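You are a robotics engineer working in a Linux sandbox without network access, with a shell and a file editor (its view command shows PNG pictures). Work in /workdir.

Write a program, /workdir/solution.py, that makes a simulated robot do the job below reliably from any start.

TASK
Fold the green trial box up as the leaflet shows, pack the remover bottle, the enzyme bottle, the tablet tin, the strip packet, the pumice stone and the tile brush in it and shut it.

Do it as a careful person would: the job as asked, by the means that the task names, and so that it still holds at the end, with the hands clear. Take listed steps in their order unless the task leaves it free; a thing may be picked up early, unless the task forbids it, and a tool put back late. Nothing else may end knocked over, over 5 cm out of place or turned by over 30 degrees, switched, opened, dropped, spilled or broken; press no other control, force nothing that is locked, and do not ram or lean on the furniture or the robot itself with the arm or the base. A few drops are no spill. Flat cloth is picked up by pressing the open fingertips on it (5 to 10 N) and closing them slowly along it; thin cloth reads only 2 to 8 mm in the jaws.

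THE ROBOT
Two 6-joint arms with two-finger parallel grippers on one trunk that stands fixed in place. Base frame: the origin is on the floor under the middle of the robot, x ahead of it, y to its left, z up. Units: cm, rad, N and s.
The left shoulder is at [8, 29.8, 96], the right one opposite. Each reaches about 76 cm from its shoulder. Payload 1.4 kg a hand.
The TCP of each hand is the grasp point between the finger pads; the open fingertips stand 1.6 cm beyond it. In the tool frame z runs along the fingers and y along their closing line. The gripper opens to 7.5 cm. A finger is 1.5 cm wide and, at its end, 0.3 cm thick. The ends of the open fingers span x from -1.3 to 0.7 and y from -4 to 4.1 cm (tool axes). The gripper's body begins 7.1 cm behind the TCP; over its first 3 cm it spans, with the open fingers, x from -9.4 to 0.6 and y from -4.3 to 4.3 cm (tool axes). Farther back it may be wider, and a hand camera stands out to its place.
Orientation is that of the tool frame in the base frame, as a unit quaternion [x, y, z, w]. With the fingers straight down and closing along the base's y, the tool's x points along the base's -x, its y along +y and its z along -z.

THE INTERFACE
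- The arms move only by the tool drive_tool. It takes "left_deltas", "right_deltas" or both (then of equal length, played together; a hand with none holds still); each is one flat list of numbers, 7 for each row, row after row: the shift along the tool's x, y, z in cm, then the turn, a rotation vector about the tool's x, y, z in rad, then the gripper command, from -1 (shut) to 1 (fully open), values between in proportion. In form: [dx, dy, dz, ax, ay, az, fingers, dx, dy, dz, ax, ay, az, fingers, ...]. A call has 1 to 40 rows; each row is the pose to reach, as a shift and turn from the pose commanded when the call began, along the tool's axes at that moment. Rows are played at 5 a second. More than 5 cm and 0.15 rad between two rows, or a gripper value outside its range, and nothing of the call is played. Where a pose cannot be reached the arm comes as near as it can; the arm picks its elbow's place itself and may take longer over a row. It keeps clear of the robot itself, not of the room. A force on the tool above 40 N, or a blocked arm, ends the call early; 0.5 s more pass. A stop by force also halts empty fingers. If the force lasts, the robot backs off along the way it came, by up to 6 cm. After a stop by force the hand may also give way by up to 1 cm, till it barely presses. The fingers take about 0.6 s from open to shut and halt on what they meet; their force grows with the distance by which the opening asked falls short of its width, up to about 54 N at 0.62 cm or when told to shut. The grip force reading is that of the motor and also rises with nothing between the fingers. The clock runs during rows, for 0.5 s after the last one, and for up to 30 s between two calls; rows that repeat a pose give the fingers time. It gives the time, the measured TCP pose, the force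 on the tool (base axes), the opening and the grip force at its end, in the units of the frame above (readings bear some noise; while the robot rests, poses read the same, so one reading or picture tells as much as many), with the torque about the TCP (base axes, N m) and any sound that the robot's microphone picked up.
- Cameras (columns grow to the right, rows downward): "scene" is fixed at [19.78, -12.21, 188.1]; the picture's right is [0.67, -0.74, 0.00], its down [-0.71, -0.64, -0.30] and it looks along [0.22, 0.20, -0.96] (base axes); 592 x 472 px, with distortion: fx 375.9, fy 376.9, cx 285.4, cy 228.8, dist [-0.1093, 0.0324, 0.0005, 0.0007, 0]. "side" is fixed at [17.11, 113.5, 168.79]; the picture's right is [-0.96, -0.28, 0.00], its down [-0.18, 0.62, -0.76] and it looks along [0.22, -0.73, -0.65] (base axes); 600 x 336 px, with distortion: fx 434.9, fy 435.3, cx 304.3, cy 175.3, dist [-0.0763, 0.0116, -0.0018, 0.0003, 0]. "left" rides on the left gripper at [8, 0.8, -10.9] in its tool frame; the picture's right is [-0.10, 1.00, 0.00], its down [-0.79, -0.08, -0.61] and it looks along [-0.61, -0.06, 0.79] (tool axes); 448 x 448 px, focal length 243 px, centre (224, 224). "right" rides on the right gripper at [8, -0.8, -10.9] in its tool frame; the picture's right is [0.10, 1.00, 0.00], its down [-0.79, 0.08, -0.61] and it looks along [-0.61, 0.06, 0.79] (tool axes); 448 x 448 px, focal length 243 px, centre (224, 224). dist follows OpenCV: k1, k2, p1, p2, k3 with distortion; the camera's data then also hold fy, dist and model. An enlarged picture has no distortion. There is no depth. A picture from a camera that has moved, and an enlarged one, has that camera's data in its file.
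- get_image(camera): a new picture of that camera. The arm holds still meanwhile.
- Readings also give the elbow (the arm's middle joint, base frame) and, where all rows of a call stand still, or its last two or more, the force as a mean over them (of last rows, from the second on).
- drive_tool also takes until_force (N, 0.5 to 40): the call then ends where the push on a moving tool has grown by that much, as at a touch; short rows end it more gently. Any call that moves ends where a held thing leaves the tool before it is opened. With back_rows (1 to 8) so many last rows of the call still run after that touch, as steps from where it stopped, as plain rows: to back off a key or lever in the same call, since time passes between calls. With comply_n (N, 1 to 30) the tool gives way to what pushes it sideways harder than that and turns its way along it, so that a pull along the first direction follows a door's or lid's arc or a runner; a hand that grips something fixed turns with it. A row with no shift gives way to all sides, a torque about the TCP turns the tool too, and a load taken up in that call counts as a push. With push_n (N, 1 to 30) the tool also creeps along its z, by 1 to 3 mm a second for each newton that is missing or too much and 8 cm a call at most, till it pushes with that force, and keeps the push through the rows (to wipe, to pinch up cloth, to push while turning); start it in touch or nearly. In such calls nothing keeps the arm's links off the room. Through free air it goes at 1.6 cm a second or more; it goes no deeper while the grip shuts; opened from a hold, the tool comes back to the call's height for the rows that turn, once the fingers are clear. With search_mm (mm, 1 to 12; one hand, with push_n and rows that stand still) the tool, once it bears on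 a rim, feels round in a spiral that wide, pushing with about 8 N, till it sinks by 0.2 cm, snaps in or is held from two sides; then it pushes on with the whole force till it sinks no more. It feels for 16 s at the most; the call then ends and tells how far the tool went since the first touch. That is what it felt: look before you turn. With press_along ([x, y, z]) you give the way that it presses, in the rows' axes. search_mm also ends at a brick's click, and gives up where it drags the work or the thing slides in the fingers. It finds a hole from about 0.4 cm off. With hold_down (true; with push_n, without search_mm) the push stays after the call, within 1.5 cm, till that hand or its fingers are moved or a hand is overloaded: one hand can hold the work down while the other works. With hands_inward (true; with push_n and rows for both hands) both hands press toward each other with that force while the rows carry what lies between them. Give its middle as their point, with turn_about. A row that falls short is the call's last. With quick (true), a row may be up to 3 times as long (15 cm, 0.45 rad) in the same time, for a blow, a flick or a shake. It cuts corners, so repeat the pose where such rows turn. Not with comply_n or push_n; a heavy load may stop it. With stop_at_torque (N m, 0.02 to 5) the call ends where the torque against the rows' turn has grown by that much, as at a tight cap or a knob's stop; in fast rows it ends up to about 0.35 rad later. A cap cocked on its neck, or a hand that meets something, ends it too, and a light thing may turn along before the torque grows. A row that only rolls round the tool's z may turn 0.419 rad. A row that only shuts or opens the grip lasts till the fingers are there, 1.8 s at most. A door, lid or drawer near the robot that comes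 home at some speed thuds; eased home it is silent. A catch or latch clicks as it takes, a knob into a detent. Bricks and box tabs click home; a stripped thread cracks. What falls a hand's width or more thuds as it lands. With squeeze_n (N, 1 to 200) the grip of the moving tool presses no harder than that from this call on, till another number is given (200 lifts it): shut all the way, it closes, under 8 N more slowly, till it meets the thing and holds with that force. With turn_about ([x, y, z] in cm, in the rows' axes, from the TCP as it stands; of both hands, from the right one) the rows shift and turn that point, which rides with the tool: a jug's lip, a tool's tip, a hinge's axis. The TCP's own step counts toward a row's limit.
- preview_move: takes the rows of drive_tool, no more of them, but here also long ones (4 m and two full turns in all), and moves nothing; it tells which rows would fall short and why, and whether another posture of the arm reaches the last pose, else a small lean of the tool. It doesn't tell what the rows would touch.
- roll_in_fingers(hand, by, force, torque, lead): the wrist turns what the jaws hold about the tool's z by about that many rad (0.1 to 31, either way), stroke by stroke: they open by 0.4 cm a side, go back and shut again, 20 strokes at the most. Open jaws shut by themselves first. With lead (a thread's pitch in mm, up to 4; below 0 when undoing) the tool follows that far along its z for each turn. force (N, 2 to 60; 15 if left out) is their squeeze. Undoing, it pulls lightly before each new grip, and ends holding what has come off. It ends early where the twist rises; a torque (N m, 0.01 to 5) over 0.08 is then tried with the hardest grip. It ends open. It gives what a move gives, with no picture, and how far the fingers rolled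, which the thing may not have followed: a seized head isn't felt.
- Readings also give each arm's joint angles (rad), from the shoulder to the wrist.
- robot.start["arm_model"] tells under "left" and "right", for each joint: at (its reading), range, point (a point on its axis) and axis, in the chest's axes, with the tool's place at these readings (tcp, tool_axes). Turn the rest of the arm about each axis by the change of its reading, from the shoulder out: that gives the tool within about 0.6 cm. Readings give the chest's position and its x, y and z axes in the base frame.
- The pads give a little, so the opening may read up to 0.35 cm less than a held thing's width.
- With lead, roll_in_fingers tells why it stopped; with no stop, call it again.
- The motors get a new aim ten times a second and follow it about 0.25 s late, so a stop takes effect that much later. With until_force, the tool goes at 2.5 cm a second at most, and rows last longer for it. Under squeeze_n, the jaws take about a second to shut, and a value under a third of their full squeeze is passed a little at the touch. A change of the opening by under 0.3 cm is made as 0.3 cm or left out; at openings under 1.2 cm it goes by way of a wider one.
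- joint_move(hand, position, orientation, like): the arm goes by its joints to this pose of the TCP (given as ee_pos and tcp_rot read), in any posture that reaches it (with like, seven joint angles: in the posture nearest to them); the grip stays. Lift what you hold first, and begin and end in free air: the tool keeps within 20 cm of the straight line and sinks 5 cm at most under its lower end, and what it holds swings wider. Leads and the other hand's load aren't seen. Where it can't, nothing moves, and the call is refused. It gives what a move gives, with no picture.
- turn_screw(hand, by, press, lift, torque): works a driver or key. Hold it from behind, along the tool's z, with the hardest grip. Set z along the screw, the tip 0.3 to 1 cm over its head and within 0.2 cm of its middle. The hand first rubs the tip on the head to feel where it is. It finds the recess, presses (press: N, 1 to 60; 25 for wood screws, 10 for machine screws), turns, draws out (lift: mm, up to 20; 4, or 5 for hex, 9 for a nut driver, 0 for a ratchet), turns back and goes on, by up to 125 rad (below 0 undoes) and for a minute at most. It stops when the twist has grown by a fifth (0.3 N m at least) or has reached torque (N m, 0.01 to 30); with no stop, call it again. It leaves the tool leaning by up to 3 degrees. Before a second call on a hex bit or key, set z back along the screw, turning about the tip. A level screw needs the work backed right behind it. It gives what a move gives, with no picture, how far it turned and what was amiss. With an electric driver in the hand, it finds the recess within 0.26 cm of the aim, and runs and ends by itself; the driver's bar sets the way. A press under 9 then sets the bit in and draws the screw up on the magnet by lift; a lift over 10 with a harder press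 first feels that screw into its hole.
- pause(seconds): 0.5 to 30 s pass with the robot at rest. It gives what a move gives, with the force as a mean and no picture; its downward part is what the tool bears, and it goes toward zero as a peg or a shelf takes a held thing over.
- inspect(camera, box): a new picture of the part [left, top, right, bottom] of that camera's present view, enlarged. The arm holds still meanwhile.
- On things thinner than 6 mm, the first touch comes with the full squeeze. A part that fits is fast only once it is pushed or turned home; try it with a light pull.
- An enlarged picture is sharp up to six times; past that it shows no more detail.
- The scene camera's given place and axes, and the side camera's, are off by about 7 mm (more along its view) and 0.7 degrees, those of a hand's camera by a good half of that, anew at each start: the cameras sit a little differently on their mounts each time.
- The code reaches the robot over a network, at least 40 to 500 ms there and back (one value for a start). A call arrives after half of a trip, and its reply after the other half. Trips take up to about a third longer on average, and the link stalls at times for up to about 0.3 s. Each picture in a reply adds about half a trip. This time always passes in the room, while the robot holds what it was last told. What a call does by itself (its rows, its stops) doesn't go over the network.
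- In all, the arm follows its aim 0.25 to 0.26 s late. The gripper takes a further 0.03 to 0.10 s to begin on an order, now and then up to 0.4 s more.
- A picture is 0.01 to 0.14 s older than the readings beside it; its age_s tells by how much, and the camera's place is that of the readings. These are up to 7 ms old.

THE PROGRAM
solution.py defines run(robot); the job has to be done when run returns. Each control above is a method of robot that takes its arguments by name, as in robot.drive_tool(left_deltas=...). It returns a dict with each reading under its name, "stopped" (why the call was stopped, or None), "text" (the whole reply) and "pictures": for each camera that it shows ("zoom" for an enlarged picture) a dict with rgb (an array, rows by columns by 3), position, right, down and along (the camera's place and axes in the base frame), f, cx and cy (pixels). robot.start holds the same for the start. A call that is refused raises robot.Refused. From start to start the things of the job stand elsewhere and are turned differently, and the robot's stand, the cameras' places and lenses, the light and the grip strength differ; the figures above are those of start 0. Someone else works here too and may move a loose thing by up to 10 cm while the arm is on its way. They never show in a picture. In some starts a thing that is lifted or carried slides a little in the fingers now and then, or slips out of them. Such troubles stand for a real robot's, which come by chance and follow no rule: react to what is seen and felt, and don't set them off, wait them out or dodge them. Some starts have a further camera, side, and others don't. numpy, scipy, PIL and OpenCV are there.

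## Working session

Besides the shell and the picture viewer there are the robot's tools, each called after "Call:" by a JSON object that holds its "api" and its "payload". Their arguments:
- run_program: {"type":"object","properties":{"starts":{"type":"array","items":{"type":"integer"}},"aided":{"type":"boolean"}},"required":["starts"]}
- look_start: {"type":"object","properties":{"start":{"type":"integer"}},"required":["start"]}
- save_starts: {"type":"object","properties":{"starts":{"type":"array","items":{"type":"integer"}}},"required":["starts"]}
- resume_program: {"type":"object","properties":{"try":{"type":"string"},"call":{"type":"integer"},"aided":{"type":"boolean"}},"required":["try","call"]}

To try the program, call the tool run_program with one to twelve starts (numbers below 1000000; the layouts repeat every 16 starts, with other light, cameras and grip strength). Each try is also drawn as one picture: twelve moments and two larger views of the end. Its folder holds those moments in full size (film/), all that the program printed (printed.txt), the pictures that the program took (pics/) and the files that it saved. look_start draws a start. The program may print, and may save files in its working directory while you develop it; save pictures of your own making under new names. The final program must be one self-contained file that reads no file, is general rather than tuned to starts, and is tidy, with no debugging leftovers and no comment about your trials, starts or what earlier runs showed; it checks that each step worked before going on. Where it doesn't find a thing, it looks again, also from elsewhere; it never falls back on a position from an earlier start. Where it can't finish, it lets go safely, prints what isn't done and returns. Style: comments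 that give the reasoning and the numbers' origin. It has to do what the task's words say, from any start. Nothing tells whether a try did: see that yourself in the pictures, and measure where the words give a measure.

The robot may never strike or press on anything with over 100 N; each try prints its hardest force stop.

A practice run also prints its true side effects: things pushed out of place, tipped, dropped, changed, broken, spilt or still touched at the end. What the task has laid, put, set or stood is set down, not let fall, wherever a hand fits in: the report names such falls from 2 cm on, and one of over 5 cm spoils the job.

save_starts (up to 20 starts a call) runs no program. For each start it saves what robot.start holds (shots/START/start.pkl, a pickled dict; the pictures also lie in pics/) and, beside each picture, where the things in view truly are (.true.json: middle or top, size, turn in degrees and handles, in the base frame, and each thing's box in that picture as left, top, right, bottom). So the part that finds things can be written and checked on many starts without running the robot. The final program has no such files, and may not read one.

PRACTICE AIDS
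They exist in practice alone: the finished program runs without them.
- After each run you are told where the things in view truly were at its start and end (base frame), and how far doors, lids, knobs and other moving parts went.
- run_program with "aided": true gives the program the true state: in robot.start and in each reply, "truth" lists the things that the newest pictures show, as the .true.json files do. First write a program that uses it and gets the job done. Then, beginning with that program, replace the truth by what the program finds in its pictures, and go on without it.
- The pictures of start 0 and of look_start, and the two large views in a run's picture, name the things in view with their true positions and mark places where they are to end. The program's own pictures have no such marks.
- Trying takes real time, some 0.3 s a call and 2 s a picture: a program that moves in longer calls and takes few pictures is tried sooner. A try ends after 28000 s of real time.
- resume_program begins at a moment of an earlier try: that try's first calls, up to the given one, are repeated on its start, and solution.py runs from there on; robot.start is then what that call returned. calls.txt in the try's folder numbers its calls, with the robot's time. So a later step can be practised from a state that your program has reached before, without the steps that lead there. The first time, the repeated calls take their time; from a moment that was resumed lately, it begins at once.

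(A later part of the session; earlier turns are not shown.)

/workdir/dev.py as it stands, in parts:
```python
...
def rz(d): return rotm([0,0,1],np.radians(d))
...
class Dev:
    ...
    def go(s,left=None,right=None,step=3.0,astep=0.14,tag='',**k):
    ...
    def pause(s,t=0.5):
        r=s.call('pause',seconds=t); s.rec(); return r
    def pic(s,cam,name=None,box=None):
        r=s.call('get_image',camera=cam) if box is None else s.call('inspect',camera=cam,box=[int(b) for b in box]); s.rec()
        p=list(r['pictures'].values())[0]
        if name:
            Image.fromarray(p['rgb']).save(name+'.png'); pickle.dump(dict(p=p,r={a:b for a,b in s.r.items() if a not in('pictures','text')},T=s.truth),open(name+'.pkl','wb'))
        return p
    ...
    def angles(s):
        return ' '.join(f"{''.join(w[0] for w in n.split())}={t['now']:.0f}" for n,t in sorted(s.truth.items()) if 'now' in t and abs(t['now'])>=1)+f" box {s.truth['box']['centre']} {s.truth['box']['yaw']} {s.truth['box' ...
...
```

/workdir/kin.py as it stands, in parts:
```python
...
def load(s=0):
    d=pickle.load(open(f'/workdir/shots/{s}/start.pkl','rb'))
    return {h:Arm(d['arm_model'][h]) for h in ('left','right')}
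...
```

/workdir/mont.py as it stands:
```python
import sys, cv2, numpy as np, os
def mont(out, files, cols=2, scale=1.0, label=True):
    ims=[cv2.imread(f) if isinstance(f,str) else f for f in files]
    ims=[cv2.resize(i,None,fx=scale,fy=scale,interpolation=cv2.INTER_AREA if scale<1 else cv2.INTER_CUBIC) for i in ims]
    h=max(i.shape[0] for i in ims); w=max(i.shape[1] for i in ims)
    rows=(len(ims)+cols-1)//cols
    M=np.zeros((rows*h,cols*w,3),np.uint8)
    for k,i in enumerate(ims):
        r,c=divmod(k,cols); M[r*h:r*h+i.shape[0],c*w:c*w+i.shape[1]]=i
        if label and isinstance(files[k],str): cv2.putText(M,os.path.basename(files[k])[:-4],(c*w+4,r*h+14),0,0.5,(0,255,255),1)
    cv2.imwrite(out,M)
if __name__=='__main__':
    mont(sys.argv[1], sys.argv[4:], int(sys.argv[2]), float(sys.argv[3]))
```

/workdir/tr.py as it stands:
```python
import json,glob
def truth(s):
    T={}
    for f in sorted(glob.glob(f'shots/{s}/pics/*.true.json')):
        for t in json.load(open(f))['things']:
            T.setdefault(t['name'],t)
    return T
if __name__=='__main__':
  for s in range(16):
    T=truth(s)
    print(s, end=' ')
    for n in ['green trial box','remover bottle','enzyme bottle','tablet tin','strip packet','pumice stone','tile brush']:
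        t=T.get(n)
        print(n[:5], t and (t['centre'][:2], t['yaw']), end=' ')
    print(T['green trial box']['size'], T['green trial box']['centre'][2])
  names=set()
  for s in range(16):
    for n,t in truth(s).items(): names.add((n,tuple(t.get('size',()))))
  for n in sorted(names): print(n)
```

```bash
cd /workdir
cat > core.py <<'E'
import cv2
import numpy as np
from scipy.spatial.transform import Rotation

HANDS = ("left", "right")
TABLE = 74.0
UP = np.array([0.0, 0.0, 1.0])


def log(*a):
    pass


def unit(v):
    v = np.array(v, float)
    return v / np.linalg.norm(v)


def turn(axis, angle):
    """Rotation matrix about a unit axis (angle in rad)."""
    x, y, z = axis
    k = np.array([[0, -z, y], [z, 0, -x], [-y, x, 0]], float)
    return np.eye(3) + np.sin(angle) * k + (1 - np.cos(angle)) * (k @ k)


def rotvec(R):
    return cv2.Rodrigues(np.ascontiguousarray(R))[0].ravel()


def rotmat(v):
    return cv2.Rodrigues(np.array(v, float))[0]


def frame(z, y):
    """Tool orientation with the fingers along z, closing as nearly as possible along y."""
    z = unit(z)
    y = np.array(y, float)
    y = unit(y - z * (y @ z))
    return np.column_stack([np.cross(y, z), y, z])


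def cross(a, b):
    return np.stack([a[..., 1] * b[..., 2] - a[..., 2] * b[..., 1],
                     a[..., 2] * b[..., 0] - a[..., 0] * b[..., 2],
                     a[..., 0] * b[..., 1] - a[..., 1] * b[..., 0]], -1)


JOINTS = [0, 1, 3, 4, 5, 6]
STIFFNESS = np.array([80, 80, 80, 10, 10, 10.0])


class Arm:
    def __init__(self, model, chest):
        self.at = np.array(model["at"])[JOINTS]
        self.limits = np.array(model["range"])[JOINTS]
        self.points = np.array(model["point"])[JOINTS] + chest
        self.axes = np.array([unit(model["axis"][j]) for j in JOINTS])
        self.tcp = np.array(model["tcp"]) + chest
        self.tool = Rotation.from_matrix(np.array(model["tool_axes"]).T).as_matrix()

    def chain(self, q):
        R, t, points, axes = np.eye(3), np.zeros(3), [], []
        for point, axis, angle in zip(self.points, self.axes, q - self.at):
            points.append(R @ point + t)
            axes.append(R @ axis)
            r = turn(axis, angle)
            t, R = t + R @ (point - r @ point), R @ r
        return R @ self.tcp + t, R @ self.tool, np.array(points), np.array(axes)

    def read_pose(self, q):
        return self.chain(q)[:2]

    def true_chain(self, q):
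        return self.chain(q)

    def pose(self, q):
        return self.true_chain(q)[:2]

    def solve(self, p, R, q, chain=None):
        chain = chain or self.true_chain
        q = np.array(q, float)
        for _ in range(40):
            p0, R0, points, axes = chain(q)
            miss = np.r_[p - p0, 15 * rotvec(R @ R0.T)]
            if np.linalg.norm(miss) < 0.01:
                break
            J = np.vstack([cross(axes, p0 - points).T, 15 * axes.T])
            step = np.linalg.solve(J.T @ J + 0.5 * np.eye(6), J.T @ miss)
            q = np.clip(q + step * min(1, 0.4 / max(np.abs(step).max(), 1e-9)), self.limits[:, 0] + 0.04, self.limits[:, 1] - 0.04)
        return q, np.linalg.norm(miss)

    def reach(self, p, R):
        """Joint angles for a pose, elbow up, from scratch."""
        wrist = p - 20 * R[:, 2] - self.points[0]
        j1 = np.arctan2(wrist[1], wrist[0]) * np.sign(self.axes[0, 2])
        best = None
        for roll in (0, 1.5, -1.5):
            q, miss = self.solve(p, R, [j1, 0.6, 1.6, 0.6, 1.57, roll])
            if best is None or miss < best[1]:
                best = q, miss
            if miss < 0.05:
                break
        return best


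def hand_points(width):
    """Corners of the hand in the tool frame."""
    h = width / 2
    P = []
    for s in (1, -1):
        P += [(-1.0, s * h, 1.6), (0.6, s * h, 1.6), (-1.0, s * (h + .3), 1.6), (0.6, s * (h + .3), 1.6),
              (0.6, s * (h + 2.4), -6.5), (-5, s * (h + 2.4), -6.5), (-9.4, s * (h + 1), -6.5),
              (0.6, s * 4.3, -7.1), (-9.4, s * 4.3, -7.1), (0.6, s * 4.3, -10.1), (-9.4, s * 4.3, -10.1),
              (9.8, s * 2.2, -11.5), (8.2, s * 2.2, -9.6)]
    return np.array(P)
E
cat > vis.py <<'E'
from core import *

CARD = 0.25


def mirrored(points):
    return [(-u, v) for u, v in points[::-1]]


def symmetric(half):
    return half + mirrored(half)


def _panels():
    P = {"base": (None, (0, 0), (1, 0), symmetric([(10.15, -9.15), (10.15, 9.15)])),
         "front": ("base", (0, -9.15), (-1, 0), symmetric([(10.2, -14.4), (10.2, -9.15)])),
         "top": ("front", (0, -14.48), (-1, 0), symmetric([(9.72, -15.17), (9.75, -14.4)])),
         "inner": ("top", (0, -15.17), (-1, 0), symmetric([(7.1, -20.32), (9.42, -20.02), (9.72, -15.17)])),
         "back": ("base", (0, 9.15), (1, 0), symmetric([(10.1, 9.15), (10.1, 14.4)])),
         "lid": ("back", (0, 14.45), (1, 0), symmetric([(9.68, 14.4), (9.68, 31.72)])),
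         "flap": ("lid", (0, 31.74), (1, 0), symmetric([(9.08, 31.72), (7.89, 36.12)]))}
    side = [(10.15, -8.75), (15.3, -8.75), (15.3, 8.75), (10.15, 8.75)]
    ear = [(10.45, 8.75), (15.1, 8.75), (15.1, 12.75), (14.13, 14.65), (10.45, 14.65)]
    wing = [(9.68, 15.1), (10.5, 15.28), (11.38, 15.83), (12.3, 16.83), (13.18, 18.15), (14.06, 20.0),
            (14.06, 29.26), (9.68, 31.06)]
    for name, s in (("far", 1), ("near", -1)):
        flip = (lambda points: points) if s > 0 else mirrored
        P[name] = ("base", (s * 10.15, 0), (0, -s), flip(side))
        P[name + " back ear"] = (name, (0, 8.8), (1, 0), flip(ear))
        P[name + " front ear"] = (name, (0, -8.8), (-1, 0), flip([(u, -v) for u, v in ear[::-1]]))
        P[name + " wing"] = ("lid", (s * 9.69, 0), (0, -s), flip(wing))
    return P


PANELS = _panels()


def panel_poses(angles):
    """Each panel's (R, t) from the flat blank's mid-plane to the box frame; angles in degrees."""
    poses = {}
    for name, (parent, pivot, axis, _) in PANELS.items():
        if parent is None:
            poses[name] = np.eye(3), np.array([0, 0, CARD / 2])
            continue
        R, t = poses[parent]
        a = angles.get(name, 0.0)
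        if a:
            r, c = turn((*axis, 0), np.radians(a)), np.array([*pivot, 0.0])
            R, t = R @ r, t + R @ (c - r @ c)
        poses[name] = R, t
    return poses


def _rim(spacing=0.8):
    names, points, tangents = [], [], []
    for k, (name, (_, _, _, outline)) in enumerate(PANELS.items()):
        V = np.array(outline, float)
        for a, b in zip(V, np.roll(V, -1, 0)):
            n = max(1, int(round(np.linalg.norm(b - a) / spacing)))
            for t in (np.arange(n) + 0.5) / n:
                names.append(k), points.append([*(a + t * (b - a)), 0]), tangents.append([*unit(b - a), 0])
    return np.array(names), np.array(points), np.array(tangents)


RIM_PANEL, RIM_POINT, RIM_TANGENT = _rim()
CORNERS = [np.array([(u, v, z) for u, v in p[3] for z in (-CARD / 2, CARD / 2)]) for p in PANELS.values()]


class View:
    def __init__(self, pic):
        self.rgb = pic["rgb"]
        self.p = np.array(pic["position"], float)
        self.R = Rotation.from_matrix(np.column_stack([pic["right"], pic["down"], pic["along"]])).as_matrix()
        self.f = np.array([pic["f"], pic.get("fy", pic["f"])], float)
        self.c = np.array([pic["cx"], pic["cy"]], float) - 0.5
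        self.dist = np.array(pic["dist"], float) if pic.get("dist") is not None else None
        smooth = cv2.GaussianBlur(self.rgb.astype(np.float32), (0, 0), 0.8)
        r, g, b = smooth[..., 0], smooth[..., 1], smooth[..., 2]
        self.green = (g - r) / (g + r + 8)
        self.light = (r + g + b) / 3

    def lens(self, C):
        z = np.maximum(C[..., 2:], 0.5)
        xy = C[..., :2] / z
        if self.dist is not None:
            k1, k2, p1, p2, _ = self.dist
            x, y = xy[..., 0], xy[..., 1]
            r = np.minimum(x * x + y * y, 2.0)
            f = 1 + k1 * r + k2 * r * r
            xy = np.stack([x * f + 2 * p1 * x * y + p2 * (r + 2 * x * x), y * f + p1 * (r + 2 * y * y) + 2 * p2 * x * y], -1)
        return xy * self.f + self.c

    def project(self, X):
        return self.lens((np.asarray(X, float) - self.p) @ self.R)


def sample(image, px):
    px = px.astype(np.float32)
    return cv2.remap(image, px[..., 0], px[..., 1], cv2.INTER_LINEAR, borderMode=cv2.BORDER_CONSTANT, borderValue=float("nan"))


def silhouette(view, R, t, poses, scale=1.0):
    """Mask of the box whose frame lies at (R, t) in the camera's frame."""
    mask = np.zeros((int(view.rgb.shape[0] * scale), int(view.rgb.shape[1] * scale)), np.uint8)
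    for corners, (Rp, tp) in zip(CORNERS, poses.values()):
        px = (view.lens((corners @ Rp.T + tp) @ R.T + t) + 0.5) * scale - 0.5
        cv2.fillConvexPoly(mask, cv2.convexHull(np.round(np.clip(px, -3e4, 3e4) * 8).astype(np.int32)), 1, shift=3)
    return mask


def rim_points(poses, flat, panel):
    Rs = np.array([p[0] for p in poses.values()])[panel]
    ts = np.array([p[1] for p in poses.values()])[panel]
    return np.einsum("nij,nj->ni", Rs, flat) + ts


def outline(view, R, t, poses):
    """Points on the box's outline in this view: flat coordinates, panel, pixel, outward normal."""
    mask = silhouette(view, R, t, poses)
    flat = np.vstack([RIM_POINT + [0, 0, z] for z in (-CARD / 2, CARD / 2)])
    panel, tangent = np.tile(RIM_PANEL, 2), np.vstack([RIM_TANGENT] * 2)
    C = rim_points(poses, flat, panel) @ R.T + t
    px = view.lens(C)
    d = view.lens(rim_points(poses, flat + 0.1 * tangent, panel) @ R.T + t) - px
    n = np.stack([d[:, 1], -d[:, 0]], 1) / (np.linalg.norm(d, axis=1)[:, None] + 1e-9)
    inward = view.lens(rim_points(poses, flat + 0.1 * cross(UP[None], tangent), panel) @ R.T + t) - px
    n *= np.where((inward * n).sum(1) > 0, -1, 1)[:, None]
    half = len(RIM_POINT)
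    ahead = ((px[:half] - px[half:]) * n[:half]).sum(1) > 0
    keep = np.r_[ahead, ~ahead] & (C[:, 2] > 3)
    H, W = mask.shape
    for gap in (2.0, 2.0 + 0.5 * view.f[0] / np.maximum(C[:, 2:], 3)):
        o = np.round(px + gap * n).astype(int)
        keep &= (o[:, 0] >= 0) & (o[:, 0] < W) & (o[:, 1] >= 0) & (o[:, 1] < H)
        keep &= mask[np.clip(o[:, 1], 0, H - 1), np.clip(o[:, 0], 0, W - 1)] == 0
    return flat[keep], panel[keep], px[keep], n[keep]


def find_edges(view, px, n, span):
    """How far along each normal the card really ends against a lighter, not green ground (nan: not seen)."""
    s = np.arange(-span - 4, span + 4.01, 0.5)
    at = px[:, None] + s[None, :, None] * n[:, None]
    g, light = sample(view.green, at), sample(view.light, at)
    k = np.arange(6, len(s) - 6)
    inside, outside = (g[:, k - 6] + g[:, k - 4]) / 2, (g[:, k + 6] + g[:, k + 4]) / 2
    with np.errstate(invalid="ignore"):
        good = (inside > 0.07) & (outside < 0.04) & (light[:, k + 6] > 0.95 * light[:, k - 6])
        score = np.where(good, np.nan_to_num(g[:, k - 2] - g[:, k + 2]), 0) * np.exp(-0.5 * (s[k] / span) ** 2)
    best = score.argmax(1)
    rows = np.arange(len(px))
    j = k[best]
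    level = (inside[rows, best] + outside[rows, best]) / 2
    window = g[rows[:, None], j[:, None] + np.arange(-4, 5)]
    rise = np.clip((window - level[:, None]) / (inside[rows, best] - outside[rows, best] + 1e-6)[:, None], -0.5, 0.5)
    return np.where(score[rows, best] > 0.03, s[j] + 0.5 * rise.sum(1), np.nan)


def pnp(view, R, t, angles={}, spans=(30, 30, 20, 12, 8, 5, 3, 3), prior=1.0):
    poses = panel_poses(angles)
    R0, t0 = R, t
    for span in spans:
        flat, panel, px, n = outline(view, R, t, poses)
        if len(px) < 10: return None
        off = find_edges(view, px, n, span)
        ok = np.isfinite(off)
        if ok.sum() < 10: return None
        X = rim_points(poses, flat[ok], panel[ok]); n = n[ok]; goal = px[ok] + off[ok, None] * n
        for it in range(3):
            C = X @ R.T + t
            f = lambda x: ((view.lens(C @ rotmat(x[:3]).T + x[3:]) - goal) * n).sum(1)
            r = f(np.zeros(6)); J = np.stack([(f(np.eye(6)[i] * 1e-4) - r) / 1e-4 for i in range(6)], 1)
            w = 1 / (1 + (r / (span / 4)) ** 2)
            H = J.T @ (J * w[:, None])
            x = -np.linalg.solve(H + np.diag([1e3] * 3 + [span / 3.] * 3) * prior, J.T @ (w * r))
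            R, t = rotmat(x[:3]) @ R, rotmat(x[:3]) @ t + x[3:]
    return dict(R=R, t=t, rms=np.sqrt(np.average(r * r, weights=w)), n=ok.sum(), H=H, X=X, goal=goal, nrm=n, inl=(np.abs(r) < 1.2).mean())
E
cat > solution.py <<'E'
import sys; sys.path.insert(0,'/workdir')
from dev import *
import core
def run(robot):
    D=Dev(robot); rng=np.random.default_rng(1)
    b=D.truth['box']; C=np.array([*b['centre'][:2],74.]); B=rz(b['yaw'])
    A={h:core.Arm(robot.start['arm_model'][h],np.array([0,0,96.])) for h in core.HANDS}
    park={'left':[-0.8,0.1,1.6,1.3,1.57,0],'right':[-0.8,0.1,1.6,1.3,1.57,0]}
    def jm(h,q1):
        q0=A[h].solve(*D.cmd[h][:2],D.q(h))[0]; n=int(np.abs(q1-q0).max()/0.1)+1
        D.go(**{h:[A[h].pose(q0+(q1-q0)*k/n) for k in range(1,n+1)]},step=5,astep=0.15)
    for h in A: jm(h,np.array(park[h]))
    D.pic('scene','scene')
    for h in A:
        k=0
        while k<24:
            p=C+[rng.uniform(-18,10),rng.uniform(-15,15)+(8 if h=='left' else -3),rng.uniform(8,22)]
            z=unit([rng.uniform(-.3,.7),rng.uniform(-.7,.7),-1]); a=rng.uniform(0,6.28); R=frame(z,[np.cos(a),np.sin(a),0])
            q,m=A[h].reach(p,R)
            if m>0.05: continue
            q0=D.q(h); ok=True
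            for t in np.linspace(0,1,12)[1:]:
                pp,RR=A[h].pose(q0+(q-q0)*t); P=core.hand_points(7.5)@RR.T+pp
                if P[:,2].min()<78 or (P[:,0]<17).any() and t>0.5 or P[:,0].max()>C[0]+20: ok=False
            cam=p+R@[8,0,-10.9]; d=R@unit([-.3,0,.95]); hit=cam+d*(74-cam[2])/d[2]
            if not ok or d[2]>-.5 or np.linalg.norm(hit-C-B@[0,5,0])>14: continue
            jm(h,q); D.pause(0.5); D.pic(h,f'{h}{k:02d}'); k+=1
        jm(h,np.array([D.q(h)[0],0.1,1.6,1.3,1.57,0])); jm(h,np.array(park[h]))
E
```

```text
(no output)
```

Call:
{"api": "run_program", "payload": {"starts": [9,7], "aided": true}}

```text
start 9: the program ran to its end; ended at 309 s after 151 calls; force stops 0; side effects: none; picture: runs/008_start9/film.png
truly, at the start (base frame, cm): green trial box middle [40.4, -6.6, 74.1], turned 9.0 degrees; remover bottle middle [33.5, -30.2, 75.1], turned -33.0 degrees; green trial box inside top [40.4, -6.5, 74.3], turned 9.0 degrees; enzyme bottle middle [44.4, -40.0, 75.1], turned 113.0 degrees; tablet tin middle [59.1, -42.0, 75.1], turned -84.0 degrees; strip packet middle [55.1, 31.3, 75.0], turned 145.0 degrees; pumice stone middle [73.4, 25.4, 75.1], turned 34.0 degrees; tile brush middle [62.3, 0.5, 75.1], turned 66.0 degrees; green trial box lid flap middle [34.9, 26.9, 74.1], turned to 0.0 degrees (shut 90.0, open 0.0); green trial box lid middle [36.6, 16.2, 74.1], turned to 0.0 degrees (shut 90.0, open 0.0); green trial box left lid wing middle [25.0, 14.6, 74.1], turned to 0.0 degrees (shut 90.0, open 0.0); green trial box right lid wing middle [48.2, 18.4, 74.1], turned to 0.0 degrees (shut 90.0, open 0.0); green trial box inner wall middle [43.3, -24.2, 74.1], turned to -0.0 degrees (shut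 90.0, open 0.0); green trial box left front ear middle [29.7, -20.3, 74.1], turned to -0.0 degrees (shut 90.0, open 0.0); green trial box wall top middle [42.9, -21.3, 74.1], turned to -0.0 degrees (shut 90.0, open 0.0)
truly, at the end (base frame, cm): green trial box middle [40.4, -6.6, 74.1], turned 9.0 degrees; remover bottle middle [33.5, -30.2, 75.1], turned -33.0 degrees; green trial box inside top [40.4, -6.5, 74.3], turned 9.0 degrees; enzyme bottle middle [44.4, -40.0, 75.1], turned 113.0 degrees; tablet tin middle [59.1, -42.0, 75.1], turned -84.0 degrees; strip packet middle [55.1, 31.3, 75.0], turned 145.0 degrees; pumice stone middle [73.4, 25.4, 75.1], turned 34.0 degrees; tile brush middle [62.3, 0.5, 75.1], turned 66.0 degrees; green trial box lid flap middle [34.9, 26.9, 74.1], turned to 0.0 degrees (shut 90.0, open 0.0); green trial box left front ear middle [29.7, -20.3, 74.1], turned to -0.0 degrees (shut 90.0, open 0.0); green trial box inner wall middle [43.3, -24.2, 74.1], turned to -0.0 degrees (shut 90.0, open 0.0); green trial box wall top middle [42.9, -21.3, 74.1], turned to -0.0 degrees (shut 90.0, open 0.0); green trial box lid middle [36.6, 16.2, 74.1], turned to 0.0 degrees (shut 90.0, open 0.0); green trial box left lid wing middle [25.0, 14.6, 74.1], turned to 0.0 degrees (shut 90.0, open 0.0); green trial box front wall middle [42.4, -18.3, 74.1], turned to -0.0 degrees (shut 90.0, open 0.0)
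truly, parts that move: green trial box lid flap turns from 90 (shut) to 0 (open) degrees: 0 at the start, 0 to 0 on the way, 0 at the end; green trial box lid turns from 90 (shut) to 0 (open) degrees: 0 at the start, 0 to 0 on the way, 0 at the end; green trial box left lid wing turns from 90 (shut) to 0 (open) degrees: 0 at the start, 0 to 0 on the way, 0 at the end; green trial box right lid wing turns from 90 (shut) to 0 (open) degrees: 0 at the start, 0 to 0 on the way, 0 at the end; green trial box inner wall turns from 90 (shut) to 0 (open) degrees: -0 at the start, -0 to -0 on the way, -0 at the end; green trial box left front ear turns from 90 (shut) to 0 (open) degrees: -0 at the start, -0 to -0 on the way, -0 at the end; green trial box wall top turns from 90 (shut) to 0 (open) degrees: -0 at the start, -0 to -0 on the way, -0 at the end; green trial box front wall turns from 90 (shut) to 0 (open) degrees: -0 at the start, -0 to -0 on the way, -0 at the end

start 7: the program ran to its end; ended at 272 s after 151 calls; force stops 0; side effects: none; picture: runs/008_start7/film.png
truly, at the start (base frame, cm): green trial box middle [31.2, 6.2, 74.1], turned 20.0 degrees; remover bottle middle [28.4, -26.0, 75.1], turned 64.0 degrees; green trial box inside top [31.1, 6.3, 74.3], turned 20.0 degrees; enzyme bottle middle [50.8, -18.3, 75.1], turned 24.0 degrees; tablet tin middle [39.8, -27.6, 75.1], turned 167.0 degrees; strip packet middle [41.6, 48.7, 75.0], turned 140.0 degrees; pumice stone middle [29.8, 58.3, 75.1], turned 81.0 degrees; tile brush middle [43.2, 38.1, 75.1], turned 105.0 degrees; green trial box lid flap middle [19.8, 38.2, 74.1], turned to 0.0 degrees (shut 90.0, open 0.0); green trial box right lid wing middle [34.4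, 32.2, 74.1], turned to 0.0 degrees (shut 90.0, open 0.0); green trial box lid middle [23.4, 28.0, 74.1], turned to -0.0 degrees (shut 90.0, open 0.0); green trial box inner wall middle [37.1, -10.6, 74.1], turned to -0.0 degrees (shut 90.0, open 0.0); green trial box wall top middle [36.1, -7.8, 74.1], turned to -0.0 degrees (shut 90.0, open 0.0); green trial box left lid wing middle [12.2, 24.4, 74.1], turned to 0.0 degrees (shut 90.0, open 0.0); green trial box left front ear middle [23.0, -9.2, 74.1], turned to -0.0 degrees (shut 90.0, open 0.0); green trial box right back ear middle [39.3, 21.5, 74.1], turned to 0.0 degrees (shut 90.0, open 0.0)
truly, at the end (base frame, cm): green trial box middle [31.2, 6.2, 74.1], turned 20.0 degrees; remover bottle middle [28.4, -26.0, 75.1], turned 64.0 degrees; green trial box inside top [31.1, 6.3, 74.3], turned 20.0 degrees; enzyme bottle middle [50.8, -18.3, 75.1], turned 24.0 degrees; tablet tin middle [39.8, -27.6, 75.1], turned 167.0 degrees; strip packet middle [41.6, 48.7, 75.0], turned 140.0 degrees; pumice stone middle [29.8, 58.3, 75.1], turned 81.0 degrees; tile brush middle [43.2, 38.1, 75.1], turned 105.0 degrees; green trial box lid flap middle [19.8, 38.2, 74.1], turned to 0.0 degrees (shut 90.0, open 0.0); green trial box right lid wing middle [34.4, 32.2, 74.1], turned to 0.0 degrees (shut 90.0, open 0.0); green trial box lid middle [23.4, 28.0, 74.1], turned to -0.0 degrees (shut 90.0, open 0.0); green trial box left lid wing middle [12.2, 24.4, 74.1], turned to 0.0 degrees (shut 90.0, open 0.0); green trial box right back ear middle [39.3, 21.5, 74.1], turned to 0.0 degrees (shut 90.0, open 0.0); green trial box back wall middle [27.2, 17.3, 74.1], turned to -0.0 degrees (shut 90.0, open 0.0)
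truly, parts that move: green trial box lid flap turns from 90 (shut) to 0 (open) degrees: 0 at the start, 0 to 0 on the way, 0 at the end; green trial box right lid wing turns from 90 (shut) to 0 (open) degrees: 0 at the start, 0 to 0 on the way, 0 at the end; green trial box lid turns from 90 (shut) to 0 (open) degrees: -0 at the start, -0 to -0 on the way, -0 at the end; green trial box inner wall turns from 90 (shut) to 0 (open) degrees: -0 at the start, -0 to -0 on the way, -0 at the end; green trial box wall top turns from 90 (shut) to 0 (open) degrees: -0 at the start, -0 to -0 on the way, -0 at the end; green trial box left lid wing turns from 90 (shut) to 0 (open) degrees: 0 at the start, 0 to 0 on the way, 0 at the end; green trial box left front ear turns from 90 (shut) to 0 (open) degrees: -0 at the start, -0 to -0 on the way, -0 at the end; green trial box right back ear turns from 90 (shut) to 0 (open) degrees: 0 at the start, 0 to 0 on the way, 0 at the end
```

```bash
cd /workdir; cat > cal.py <<'E'
import sys,pickle,glob
from vis import *
from mont import mont
np.set_printoptions(precision=2,suppress=True,linewidth=200)
run=sys.argv[1]; ims=[]; out=[]
for f in sorted(glob.glob(run+'/left??.pkl'))+sorted(glob.glob(run+'/right??.pkl')):
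    d=pickle.load(open(f,'rb')); v=View(d['p']); b=d['T']['box']; C=np.array([*b['centre'][:2],74.]); B=turn(UP,np.radians(b['yaw']))
    h='left' if 'left' in f else 'right'
    r=pnp(v,v.R.T@B,v.R.T@(C-v.p))
    if r is None: continue
    Rc=B@r['R'].T; pc=C-Rc@r['t']
    from scipy.spatial.transform import Rotation as Rot
    tcp=np.array(d['r'][h+'_ee_pos']); Rt=Rot.from_quat(d['r'][h+'_tcp_rot']).as_matrix()
    tt=pc+Rc@v.R.T@(tcp-v.p)
    q=np.array(d['r'][h+'_joint angles'])[JOINTS]
    if len(sys.argv)>2 and h==sys.argv[2]: print(f[-6:-4],r['n'],'%.2f %.2f'%(r['rms'],r['inl']),'dtcp',tt-tcp,'rot',np.degrees(rotvec(Rc@v.R.T)).round(1),'q',q)
    out.append(dict(h=h,q=q,fit=r,view=v,C=C,B=B,tcp=tcp,Rt=Rt))
    im=v.rgb[:,:,::-1].copy()
    for x in v.lens(r['X']@r['R'].T+r['t']): cv2.circle(im,tuple(np.round(x).astype(int)),1,(0,0,255),-1)
    ims.append(im)
pickle.dump(out,open(run+'/fits.pkl','wb'))
mont('v/a.png',ims[:8],4,0.7)
E
python3 cal.py runs/008_start9 left; grep -c "reach" runs/008*/log.txt
```

```text
00 70 0.11 1.00 dtcp [-0.26  0.1  -0.53] rot [ 0.9  3.1 -1.8] q [ 0.3   0.07  2.55 -0.07  1.53  1.37]
01 78 0.18 1.00 dtcp [0.56 0.45 0.22] rot [ 0.2  3.4 -1.3] q [0.33 0.11 2.37 0.34 1.2  1.41]
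02 71 0.29 0.99 dtcp [ 1.03  1.84 -0.24] rot [ 2.7  3.2 -1.1] q [ 1.06  0.73  1.02  1.36  1.53 -0.61]
03 125 0.20 0.99 dtcp [ 0.05  1.38 -0.23] rot [-0.1  3.4 -1.2] q [ 0.41  0.74  1.08  1.13  1.17 -1.29]
04 95 0.23 0.97 dtcp [ 0.95  1.77 -0.77] rot [ 4.   3.5 -1.5] q [ 1.13  1.06  0.6   1.4   2.01 -1.04]
05 95 0.22 1.00 dtcp [0.01 0.15 0.15] rot [ 0.   3.6 -1.8] q [0.39 0.42 1.57 1.08 1.54 1.11]
06 90 0.19 1.00 dtcp [ 0.01  1.52 -0.35] rot [ 1.3  3.2 -1.5] q [ 0.61  0.63  1.58  0.56  1.38 -0.1 ]
07 86 0.26 1.00 dtcp [-0.02  1.3  -0.49] rot [ 1.7  4.2 -1.8] q [0.7  0.35 1.94 0.55 1.86 0.06]
08 107 0.22 0.99 dtcp [ 1.1   2.19 -0.92] rot [ 4.3  2.7 -1.8] q [ 1.2   0.39  1.94  0.46  1.96 -0.56]
09 125 0.15 1.00 dtcp [ 0.28  1.36 -0.23] rot [ 1.1  3.7 -1.4] q [ 0.65  0.49  1.53  1.01  1.47 -1.28]
10 91 0.26 0.99 dtcp [0.7  0.77 0.12] rot [2.4 4.1 0.1] q [0.9  1.   1.02 1.48 2.03 1.3 ]
11 74 0.21 1.00 dtcp [-0.31  0.69 -0.78] rot [ 2.3  3.4 -1.7] q [ 0.56  0.52  1.94 -0.01  1.39  0.85]
12 55 0.24 1.00 dtcp [ 0.47  0.35 -0.13] rot [ 1.   3.8 -1.7] q [0.51 0.24 2.3  0.39 1.48 1.93]
13 115 0.22 1.00 dtcp [ 0.09  1.51 -0.33] rot [ 0.5  3.1 -1.5] q [ 0.52  0.29  2.11  0.36  1.12 -0.48]
14 109 0.21 0.99 dtcp [ 0.74  2.12 -1.14] rot [ 4.   2.8 -2.2] q [ 1.13  0.29  2.    0.43  1.92 -0.32]
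15 55 0.17 1.00 dtcp [ 0.72  1.44 -0.27] rot [ 2.6  4.  -1.2] q [ 0.94  0.77  1.58  0.8   2.13 -1.2 ]
16 100 0.18 1.00 dtcp [ 0.37  1.21 -0.08] rot [-0.4  3.2 -1.1] q [ 0.45  0.7   1.51  0.95  1.   -1.37]
17 110 0.20 1.00 dtcp [-0.41  0.52 -0.58] rot [-0.1  3.  -2.2] q [ 0.28  0.23  2.13  0.27  1.18 -0.24]
18 76 0.17 1.00 dtcp [ 0.98  1.68 -0.55] rot [ 2.3  3.6 -1.5] q [ 0.84  0.13  1.92  0.91  1.34 -1.77]
19 98 0.19 0.99 dtcp [ 0.68  1.99 -0.39] rot [ 3.4  3.4 -1.5] q [ 1.09  0.41  1.78  0.81  1.83 -0.27]
20 103 0.21 1.00 dtcp [ 0.29  1.85 -0.74] rot [ 3.   2.9 -2.4] q [ 0.95  0.23  2.02  0.47  1.62 -0.01]
21 89 0.16 1.00 dtcp [-0.32  0.64 -0.89] rot [ 2.8  3.6 -2.2] q [0.74 0.19 2.14 0.29 1.86 0.87]
22 38 0.15 0.97 dtcp [1.01 0.58 0.33] rot [ 1.6  3.7 -1.6] q [0.7  0.38 1.81 0.85 1.26 1.77]
23 108 0.34 0.99 dtcp [ 0.38  1.26 -0.01] rot [ 1.9  4.  -0.7] q [0.85 0.59 1.55 1.02 1.97 0.14]
runs/008_start7/log.txt:0
runs/008_start9/log.txt:0
```

View /workdir/v/a.png

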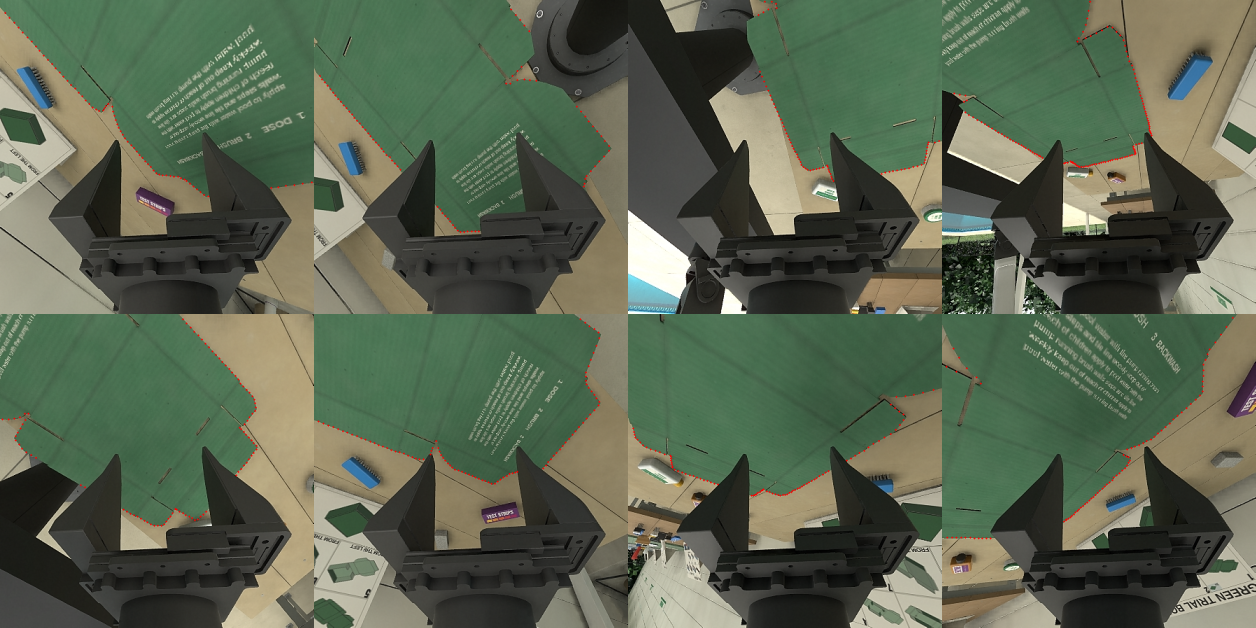

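```bash
cd /workdir; python3 cal.py runs/008_start7; cat > cal2.py <<'E'
import sys,pickle
from vis import *
from scipy.optimize import least_squares
np.set_printoptions(precision=2,suppress=True,linewidth=200)
def grav(A,q):
    p,R,P,X=A.chain(q)
    # rough link masses (kg) at rough centres
    ms=[(1,1.2,(P[1]+P[2])/2),(2,1.0,(P[2]+P[3])/2),(3,0.45,P[4]),(4,0.4,P[5]),(5,0.7,p+R@[-4.0,0,-9.5])]
    t=np.zeros(6)
    for j in range(6):
        for l,m,c in ms:
            if l>=j: t[j]+=X[j]@np.cross((c-P[j])/100,[0,0,-9.81*m])
    return t
for s in (9,7):
  O=pickle.load(open(f'runs/008_start{s}/fits.pkl','rb')); st=pickle.load(open(f'shots/{s}/start.pkl','rb'))
  for h in HANDS:
    A=Arm(st['arm_model'][h],np.array([0,0,96.])); o=[x for x in O if x['h']==h and x['fit']['inl']>.9]
    G=[grav(A,x['q']) for x in o]
    p0=st['pictures'][h]; v0=View(p0); Rt=Rotation.from_quat(st[h+'_tcp_rot']).as_matrix(); Rm=Rt.T@v0.R; pm=Rt.T@(v0.p-st[h+'_ee_pos'])
    if s==9: print(h,pm,Rm.T.round(4).tolist())
    def camof(x,k,mode):
        dq=x[:6].copy()
        if mode>=1: dq+=x[12:18]*G[k]
        if mode>=2: dq+=x[18:24]*np.tanh(G[k]/0.05)
        p,R=A.read_pose(o[k]['q']+dq)
        return p+R@(pm+x[6:9]),R@Rm@rotmat(x[9:12])
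    def res(x,mode):
        out=[]
        for k,e in enumerate(o):
            pc,Rc=camof(x,k,mode); f=e['fit']; X=f['X'][::3]@e['B'].T+e['C']
            out.append(((e['view'].lens((X-pc)@Rc)-f['goal'][::3])*f['nrm'][::3]).sum(1))
        return np.r_[np.concatenate(out),x[:6]/0.1,x[6:9]/0.4,x[9:12]/0.007,x[12:]/0.05]
    for mode in (0,1,2):
        r=least_squares(res,np.zeros(24),args=(mode,),loss='soft_l1'); x=r.x
        E=[]
        for k,e in enumerate(o):
            pc,Rc=camof(x,k,mode); f=e['fit']; tip=Rm.T@(np.array([0,0,1.6])-pm)
            E.append(e['B']@f['R'].T@(tip-f['t'])+e['C']-(pc+Rc@tip))
        print(s,h,mode,'px %.2f'%np.sqrt(np.mean(r.fun[:-24]**2)),'tip',np.std(E,0),'off',(x[:6]*1000).round(),'cam',x[6:9],np.degrees(x[9:12]).round(1),(x[12:18]*1000).round(1),(x[18:]*1000).round())
E
python3 cal2.py
```

```text
left [  8.06   0.84 -10.96] [[-0.0979, 0.9952, 0.0001], [-0.787, -0.0773, -0.612], [-0.6091, -0.06, 0.7908]]
9 left 0 px 3.53 tip [0.42 0.45 0.27] off [-37.  33. -49.  81. -26. -56.] cam [0.55 0.25 0.23] [-0.3 -0.9 -0.5] [0. 0. 0. 0. 0. 0.] [0. 0. 0. 0. 0. 0.]
9 left 1 px 2.74 tip [0.27 0.47 0.29] off [ -36.   93. -110.   80.  -22.  -52.] cam [ 0.37  0.15 -0.23] [-0.4 -1.  -0.5] [ -0.   -3.9   8.6   1.6 -37.2  20.3] [0. 0. 0. 0. 0. 0.]
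9 left 2 px 2.67 tip [0.24 0.46 0.27] off [-37.  77. -94.  77. -22. -52.] cam [ 0.37  0.09 -0.28] [-0.4 -1.  -0.4] [ 0.  -4.   9.9  2.2 -8.4 -0.5] [  0.  16. -18.  -3.  -7.  11.]
right [  8.06  -0.75 -10.91] [[0.098, 0.9952, -0.0015], [-0.7881, 0.0767, -0.6107], [-0.6077, 0.061, 0.7918]]
9 right 0 px 1.48 tip [0.14 0.19 0.12] off [-13.   3.   7.   5.   6.  48.] cam [ 0.66 -0.19 -0.54] [-0.  -0.1 -0. ] [0. 0. 0. 0. 0. 0.] [0. 0. 0. 0. 0. 0.]
9 right 1 px 1.27 tip [0.13 0.18 0.13] off [-11.  -8.   5.   4.   8.  51.] cam [ 0.66 -0.2  -0.33] [-0.1 -0.   0. ] [ 0.   0.8 -0.1 12.4 -0.8 88.3] [0. 0. 0. 0. 0. 0.]
9 right 2 px 1.24 tip [0.12 0.18 0.13] off [-11.  -4.   4.   5.   8.  52.] cam [ 0.66 -0.19 -0.37] [-0.1 -0.1 -0. ] [-0.   0.5 -0.5  8.9  1.3  0.2] [ 0. -1.  1.  3. -1.  9.]
7 left 0 px 2.51 tip [0.27 0.38 0.2 ] off [-28.  21. -21.  44. -18.  -5.] cam [-0.34  0.99  0.54] [ 0.  -0.1 -0.2] [0. 0. 0. 0. 0. 0.] [0. 0. 0. 0. 0. 0.]
7 left 1 px 1.93 tip [0.15 0.38 0.2 ] off [-31.  51. -36.  42. -21.  -6.] cam [-0.56  0.57  0.16] [0.6 0.2 0.1] [ -0.   -2.2   1.4   3.  -30.1  43.8] [0. 0. 0. 0. 0. 0.]
7 left 2 px 1.90 tip [0.16 0.38 0.2 ] off [-29.  44. -28.  43. -20.  -4.] cam [-0.5   0.58  0.19] [0.5 0.2 0.1] [ -0.   -2.3   0.7  -0.4 -32.2   0.9] [-0. 10. -7.  2.  0. 27.]
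7 right 0 px 1.80 tip [0.22 0.33 0.21] off [-25.  40. -19.  25. -33. -87.] cam [-0.01 -0.55 -0.47] [-0.1  0.1  0.1] [0. 0. 0. 0. 0. 0.] [0. 0. 0. 0. 0. 0.]
7 right 1 px 1.65 tip [0.23 0.31 0.21] off [-18.  73. -52.  29. -21. -78.] cam [ 0.14 -0.54 -0.87] [-0.6  0.1  0.2] [ -0.   -1.3   3.   -0.3 -40.9  58. ] [0. 0. 0. 0. 0. 0.]
7 right 2 px 1.63 tip [0.22 0.31 0.2 ] off [-18.  59. -47.  -4. -21. -78.] cam [ 0.13 -0.56 -0.78] [-0.6  0.1  0.2] [ -0.   -1.3   3.5  -0.3 -48.2   1. ] [  0.  13. -11.  37.   3.  11.]
```

```bash
cd /workdir; cat > cal3.py <<'E'
import sys,pickle
from vis import *
from scipy.optimize import least_squares
exec(open('cal2.py').read().split('for s in')[0])
data=[]
for s in (9,7):
  O=pickle.load(open(f'runs/008_start{s}/fits.pkl','rb')); st=pickle.load(open(f'shots/{s}/start.pkl','rb'))
  for h in HANDS:
    A=Arm(st['arm_model'][h],np.array([0,0,96.])); o=[x for x in O if x['h']==h]
    for k,e in enumerate(o): e['dir']=np.tanh((e['q']-o[k-1]['q'])/0.02) if k else np.zeros(6); e['G']=grav(A,e['q'])
    o=[x for x in o[1:] if x['fit']['inl']>.9]
    p0=st['pictures'][h]; v0=View(p0); Rt=Rotation.from_quat(st[h+'_tcp_rot']).as_matrix(); Rm=Rt.T@v0.R; pm=Rt.T@(v0.p-st[h+'_ee_pos'])
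    data.append((s,h,A,o,pm,Rm))
FE={'G':lambda e:e['G'],'sG':lambda e:np.tanh(e['G']/0.05),'dir':lambda e:e['dir'],'lin':lambda e:e['q']-[.6,.5,1.6,.7,1.57,0],'sq':lambda e:(e['q']-[.6,.5,1.6,.7,1.57,0])**2}
def fit(d,terms,show=False):
    s,h,A,o,pm,Rm=d
    def camof(x,e):
        dq=x[:6].copy(); i=12; Rb=np.eye(3); tb=0; X={}
        for t in terms:
            X[t]=x[i:i+6]; i+=6
            if t in FE: dq+=X[t]*FE[t](e)
        p,R=A.read_pose(e['q']+dq)
        if 'base' in X: Rb=rotmat(X['base'][:3]); p=A.points[0]+Rb@(p-A.points[0])+X['base'][3:]*10; R=Rb@R
        return p+R@(pm+x[6:9]),R@Rm@rotmat(x[9:12])
    def res(x):
        out=[]
        for e in o:
            pc,Rc=camof(x,e); f=e['fit']; X=f['X'][::4]@e['B'].T+e['C']
            out.append(((e['view'].lens((X-pc)@Rc)-f['goal'][::4])*f['nrm'][::4]).sum(1))
        return np.r_[np.concatenate(out),x[:6]/0.1,x[6:9]/0.4,x[9:12]/0.007,x[12:]/0.05]
    n=12+6*len(terms); r=least_squares(res,np.zeros(n),max_nfev=8); x=r.x
    if show: print(s,h,(x[:6]*1000).round(),x[6:9],*[(t,(x[12+6*i:18+6*i]*1000).round()) for i,t in enumerate(terms)])
    return np.sqrt(np.mean(r.fun[:-n]**2))
if __name__=='__main__':
  for terms in ([],['base'],['dir'],['lin'],['G'],['base','dir'],['base','lin'],['base','G'],['lin','sq'],['base','lin','dir'],['base','lin','sq'],['base','lin','G'],['base','lin','sq','dir','G']):
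    print(terms,np.array([fit(d,terms,len(terms)==5) for d in data]))
E
python3 cal3.py
```

```text
[] [3.44 1.49 2.5  1.79]
['base'] [1.14 1.12 0.94 1.11]
['dir'] [3.03 1.04 1.93 1.62]
['lin'] [2.45 1.18 1.45 1.4 ]
['G'] [2.62 1.25 1.98 1.62]
['base', 'dir'] [0.85 0.82 0.64 0.88]
['base', 'lin'] [0.94 1.02 0.9  0.97]
['base', 'G'] [0.91 0.97 0.92 0.97]
['lin', 'sq'] [2.41 1.11 1.4  1.35]
['base', 'lin', 'dir'] [0.71 0.78 0.6  0.8 ]
['base', 'lin', 'sq'] [0.91 0.95 0.82 0.94]
['base', 'lin', 'G'] [0.89 0.92 0.88 0.93]
9 left [ -5.  12. -10.  60. -39. -27.] [ 0.32 -0.28 -0.42] ('base', array([ -2., -22.,   1., 222.,  14., -35.])) ('lin', array([ -1.,  -1.,  -6.,  -5., -21.,   1.])) ('sq', array([  7., -11.,   6.,  -6.,  -1.,   1.])) ('dir', array([-3., -2., -1., -2., -1., -2.])) ('G', array([  0.,   1.,   5.,   1., -12.,   8.]))
9 right [ -5. -28.  50.  -0.   3.  55.] [ 0.64 -0.16 -0.63] ('base', array([  4., -14.,  -1.,  43.,  10., -34.])) ('lin', array([ 1., -8.,  2., 10., 28., -1.])) ('sq', array([ 1.,  8., -3., -7.,  2.,  0.])) ('dir', array([-3., -1., -1., -1., -1., -1.])) ('G', array([-0.,  3., -6., 23., 61.,  5.]))
7 left [-14.  22.  -1.  44. -30.   2.] [-0.46  0.49 -0.01] ('base', array([  7., -21.,   4.,  98., -19., -49.])) ('lin', array([ 3.,  7., -3.,  2., 27.,  2.])) ('sq', array([ 1.,  3.,  3., -9.,  2.,  1.])) ('dir', array([-3., -1.,  0., -1., -3., -2.])) ('G', array([-0., -1.,  1.,  5., 50., -7.]))
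7 right [ -5. -11.  12.  36. -44. -64.] [ 0.08 -0.44  0.13] ('base', array([ -4., -13.,  -1., 161.,  -6., -53.])) ('lin', array([11., 15.,  4.,  8., 36., -2.])) ('sq', array([ -9.,  15.,  -5.,  -5., -12.,  -0.])) ('dir', array([-3., -0.,  1.,  0., -2.,  1.])) ('G', array([ 0.,  1., -0., 17., 81., 24.]))
['base', 'lin', 'sq', 'dir', 'G'] [0.62 0.66 0.51 0.75]
```

```bash
cd /workdir
python3 - <<'E'
import pickle,numpy as np
from vis import *
from scipy.optimize import least_squares
V={s:View(pickle.load(open(f'shots/{s}/start.pkl','rb'))['pictures']['scene']) for s in (11,3,15,4)}
for name,obs in dict(FL={11:(148,370),3:(165,319),15:(478,170),4:(446,208)},FR={11:(480,341),3:(503,319),4:(96,103)},BL={3:(159,415),15:(490,125),4:(467,123)}).items():
    r=least_squares(lambda x:np.concatenate([V[s].project(x)-p for s,p in obs.items()]),[10,0,90]); print(name,r.x.round(1),r.fun.round())
r=least_squares(lambda z:V[4].project([12,38,z[0]])-[442,221],[85]); print(r.x,r.fun)
# finger tips in the hand cameras
for h in HANDS:
  for s in (7,9):
    d=pickle.load(open(f'runs/008_start{s}/{h}05.pkl','rb')); v=View(d['p']); R=Rotation.from_quat(d['r'][h+'_tcp_rot']).as_matrix(); p=np.array(d['r'][h+'_ee_pos'])
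    print(h,s,v.project(np.array([[.6,-3.9,1.6],[.6,3.9,1.6]])@R.T+p).round(1).tolist())
    im=v.rgb[170:250,130:330,::-1]; cv2.imwrite(f'v/t{h}{s}.png',im)
E
python3 mont.py v/a.png 2 3 v/tleft7.png v/tleft9.png v/tright7.png v/tright9.png
```

```text
FL [15.3 40.6 94.1] [  3.   3.  -5.  -1.  -8.  18.   4. -12.]
FR [ 15.5 -43.4  85.1] [ 8. -3. -7.  3.  1.  1.]
BL [-6.5 41.6 90.1] [-5. -2. -8.  0.  2. -3.]
[78.35731882] [-21.15535055 -14.67860562]
left 7 [[158.4, 198.8], [289.1, 187.7]]
left 9 [[157.4, 199.0], [287.7, 187.8]]
right 7 [[159.2, 187.6], [289.8, 198.8]]
right 9 [[157.5, 188.6], [288.0, 199.7]]
```

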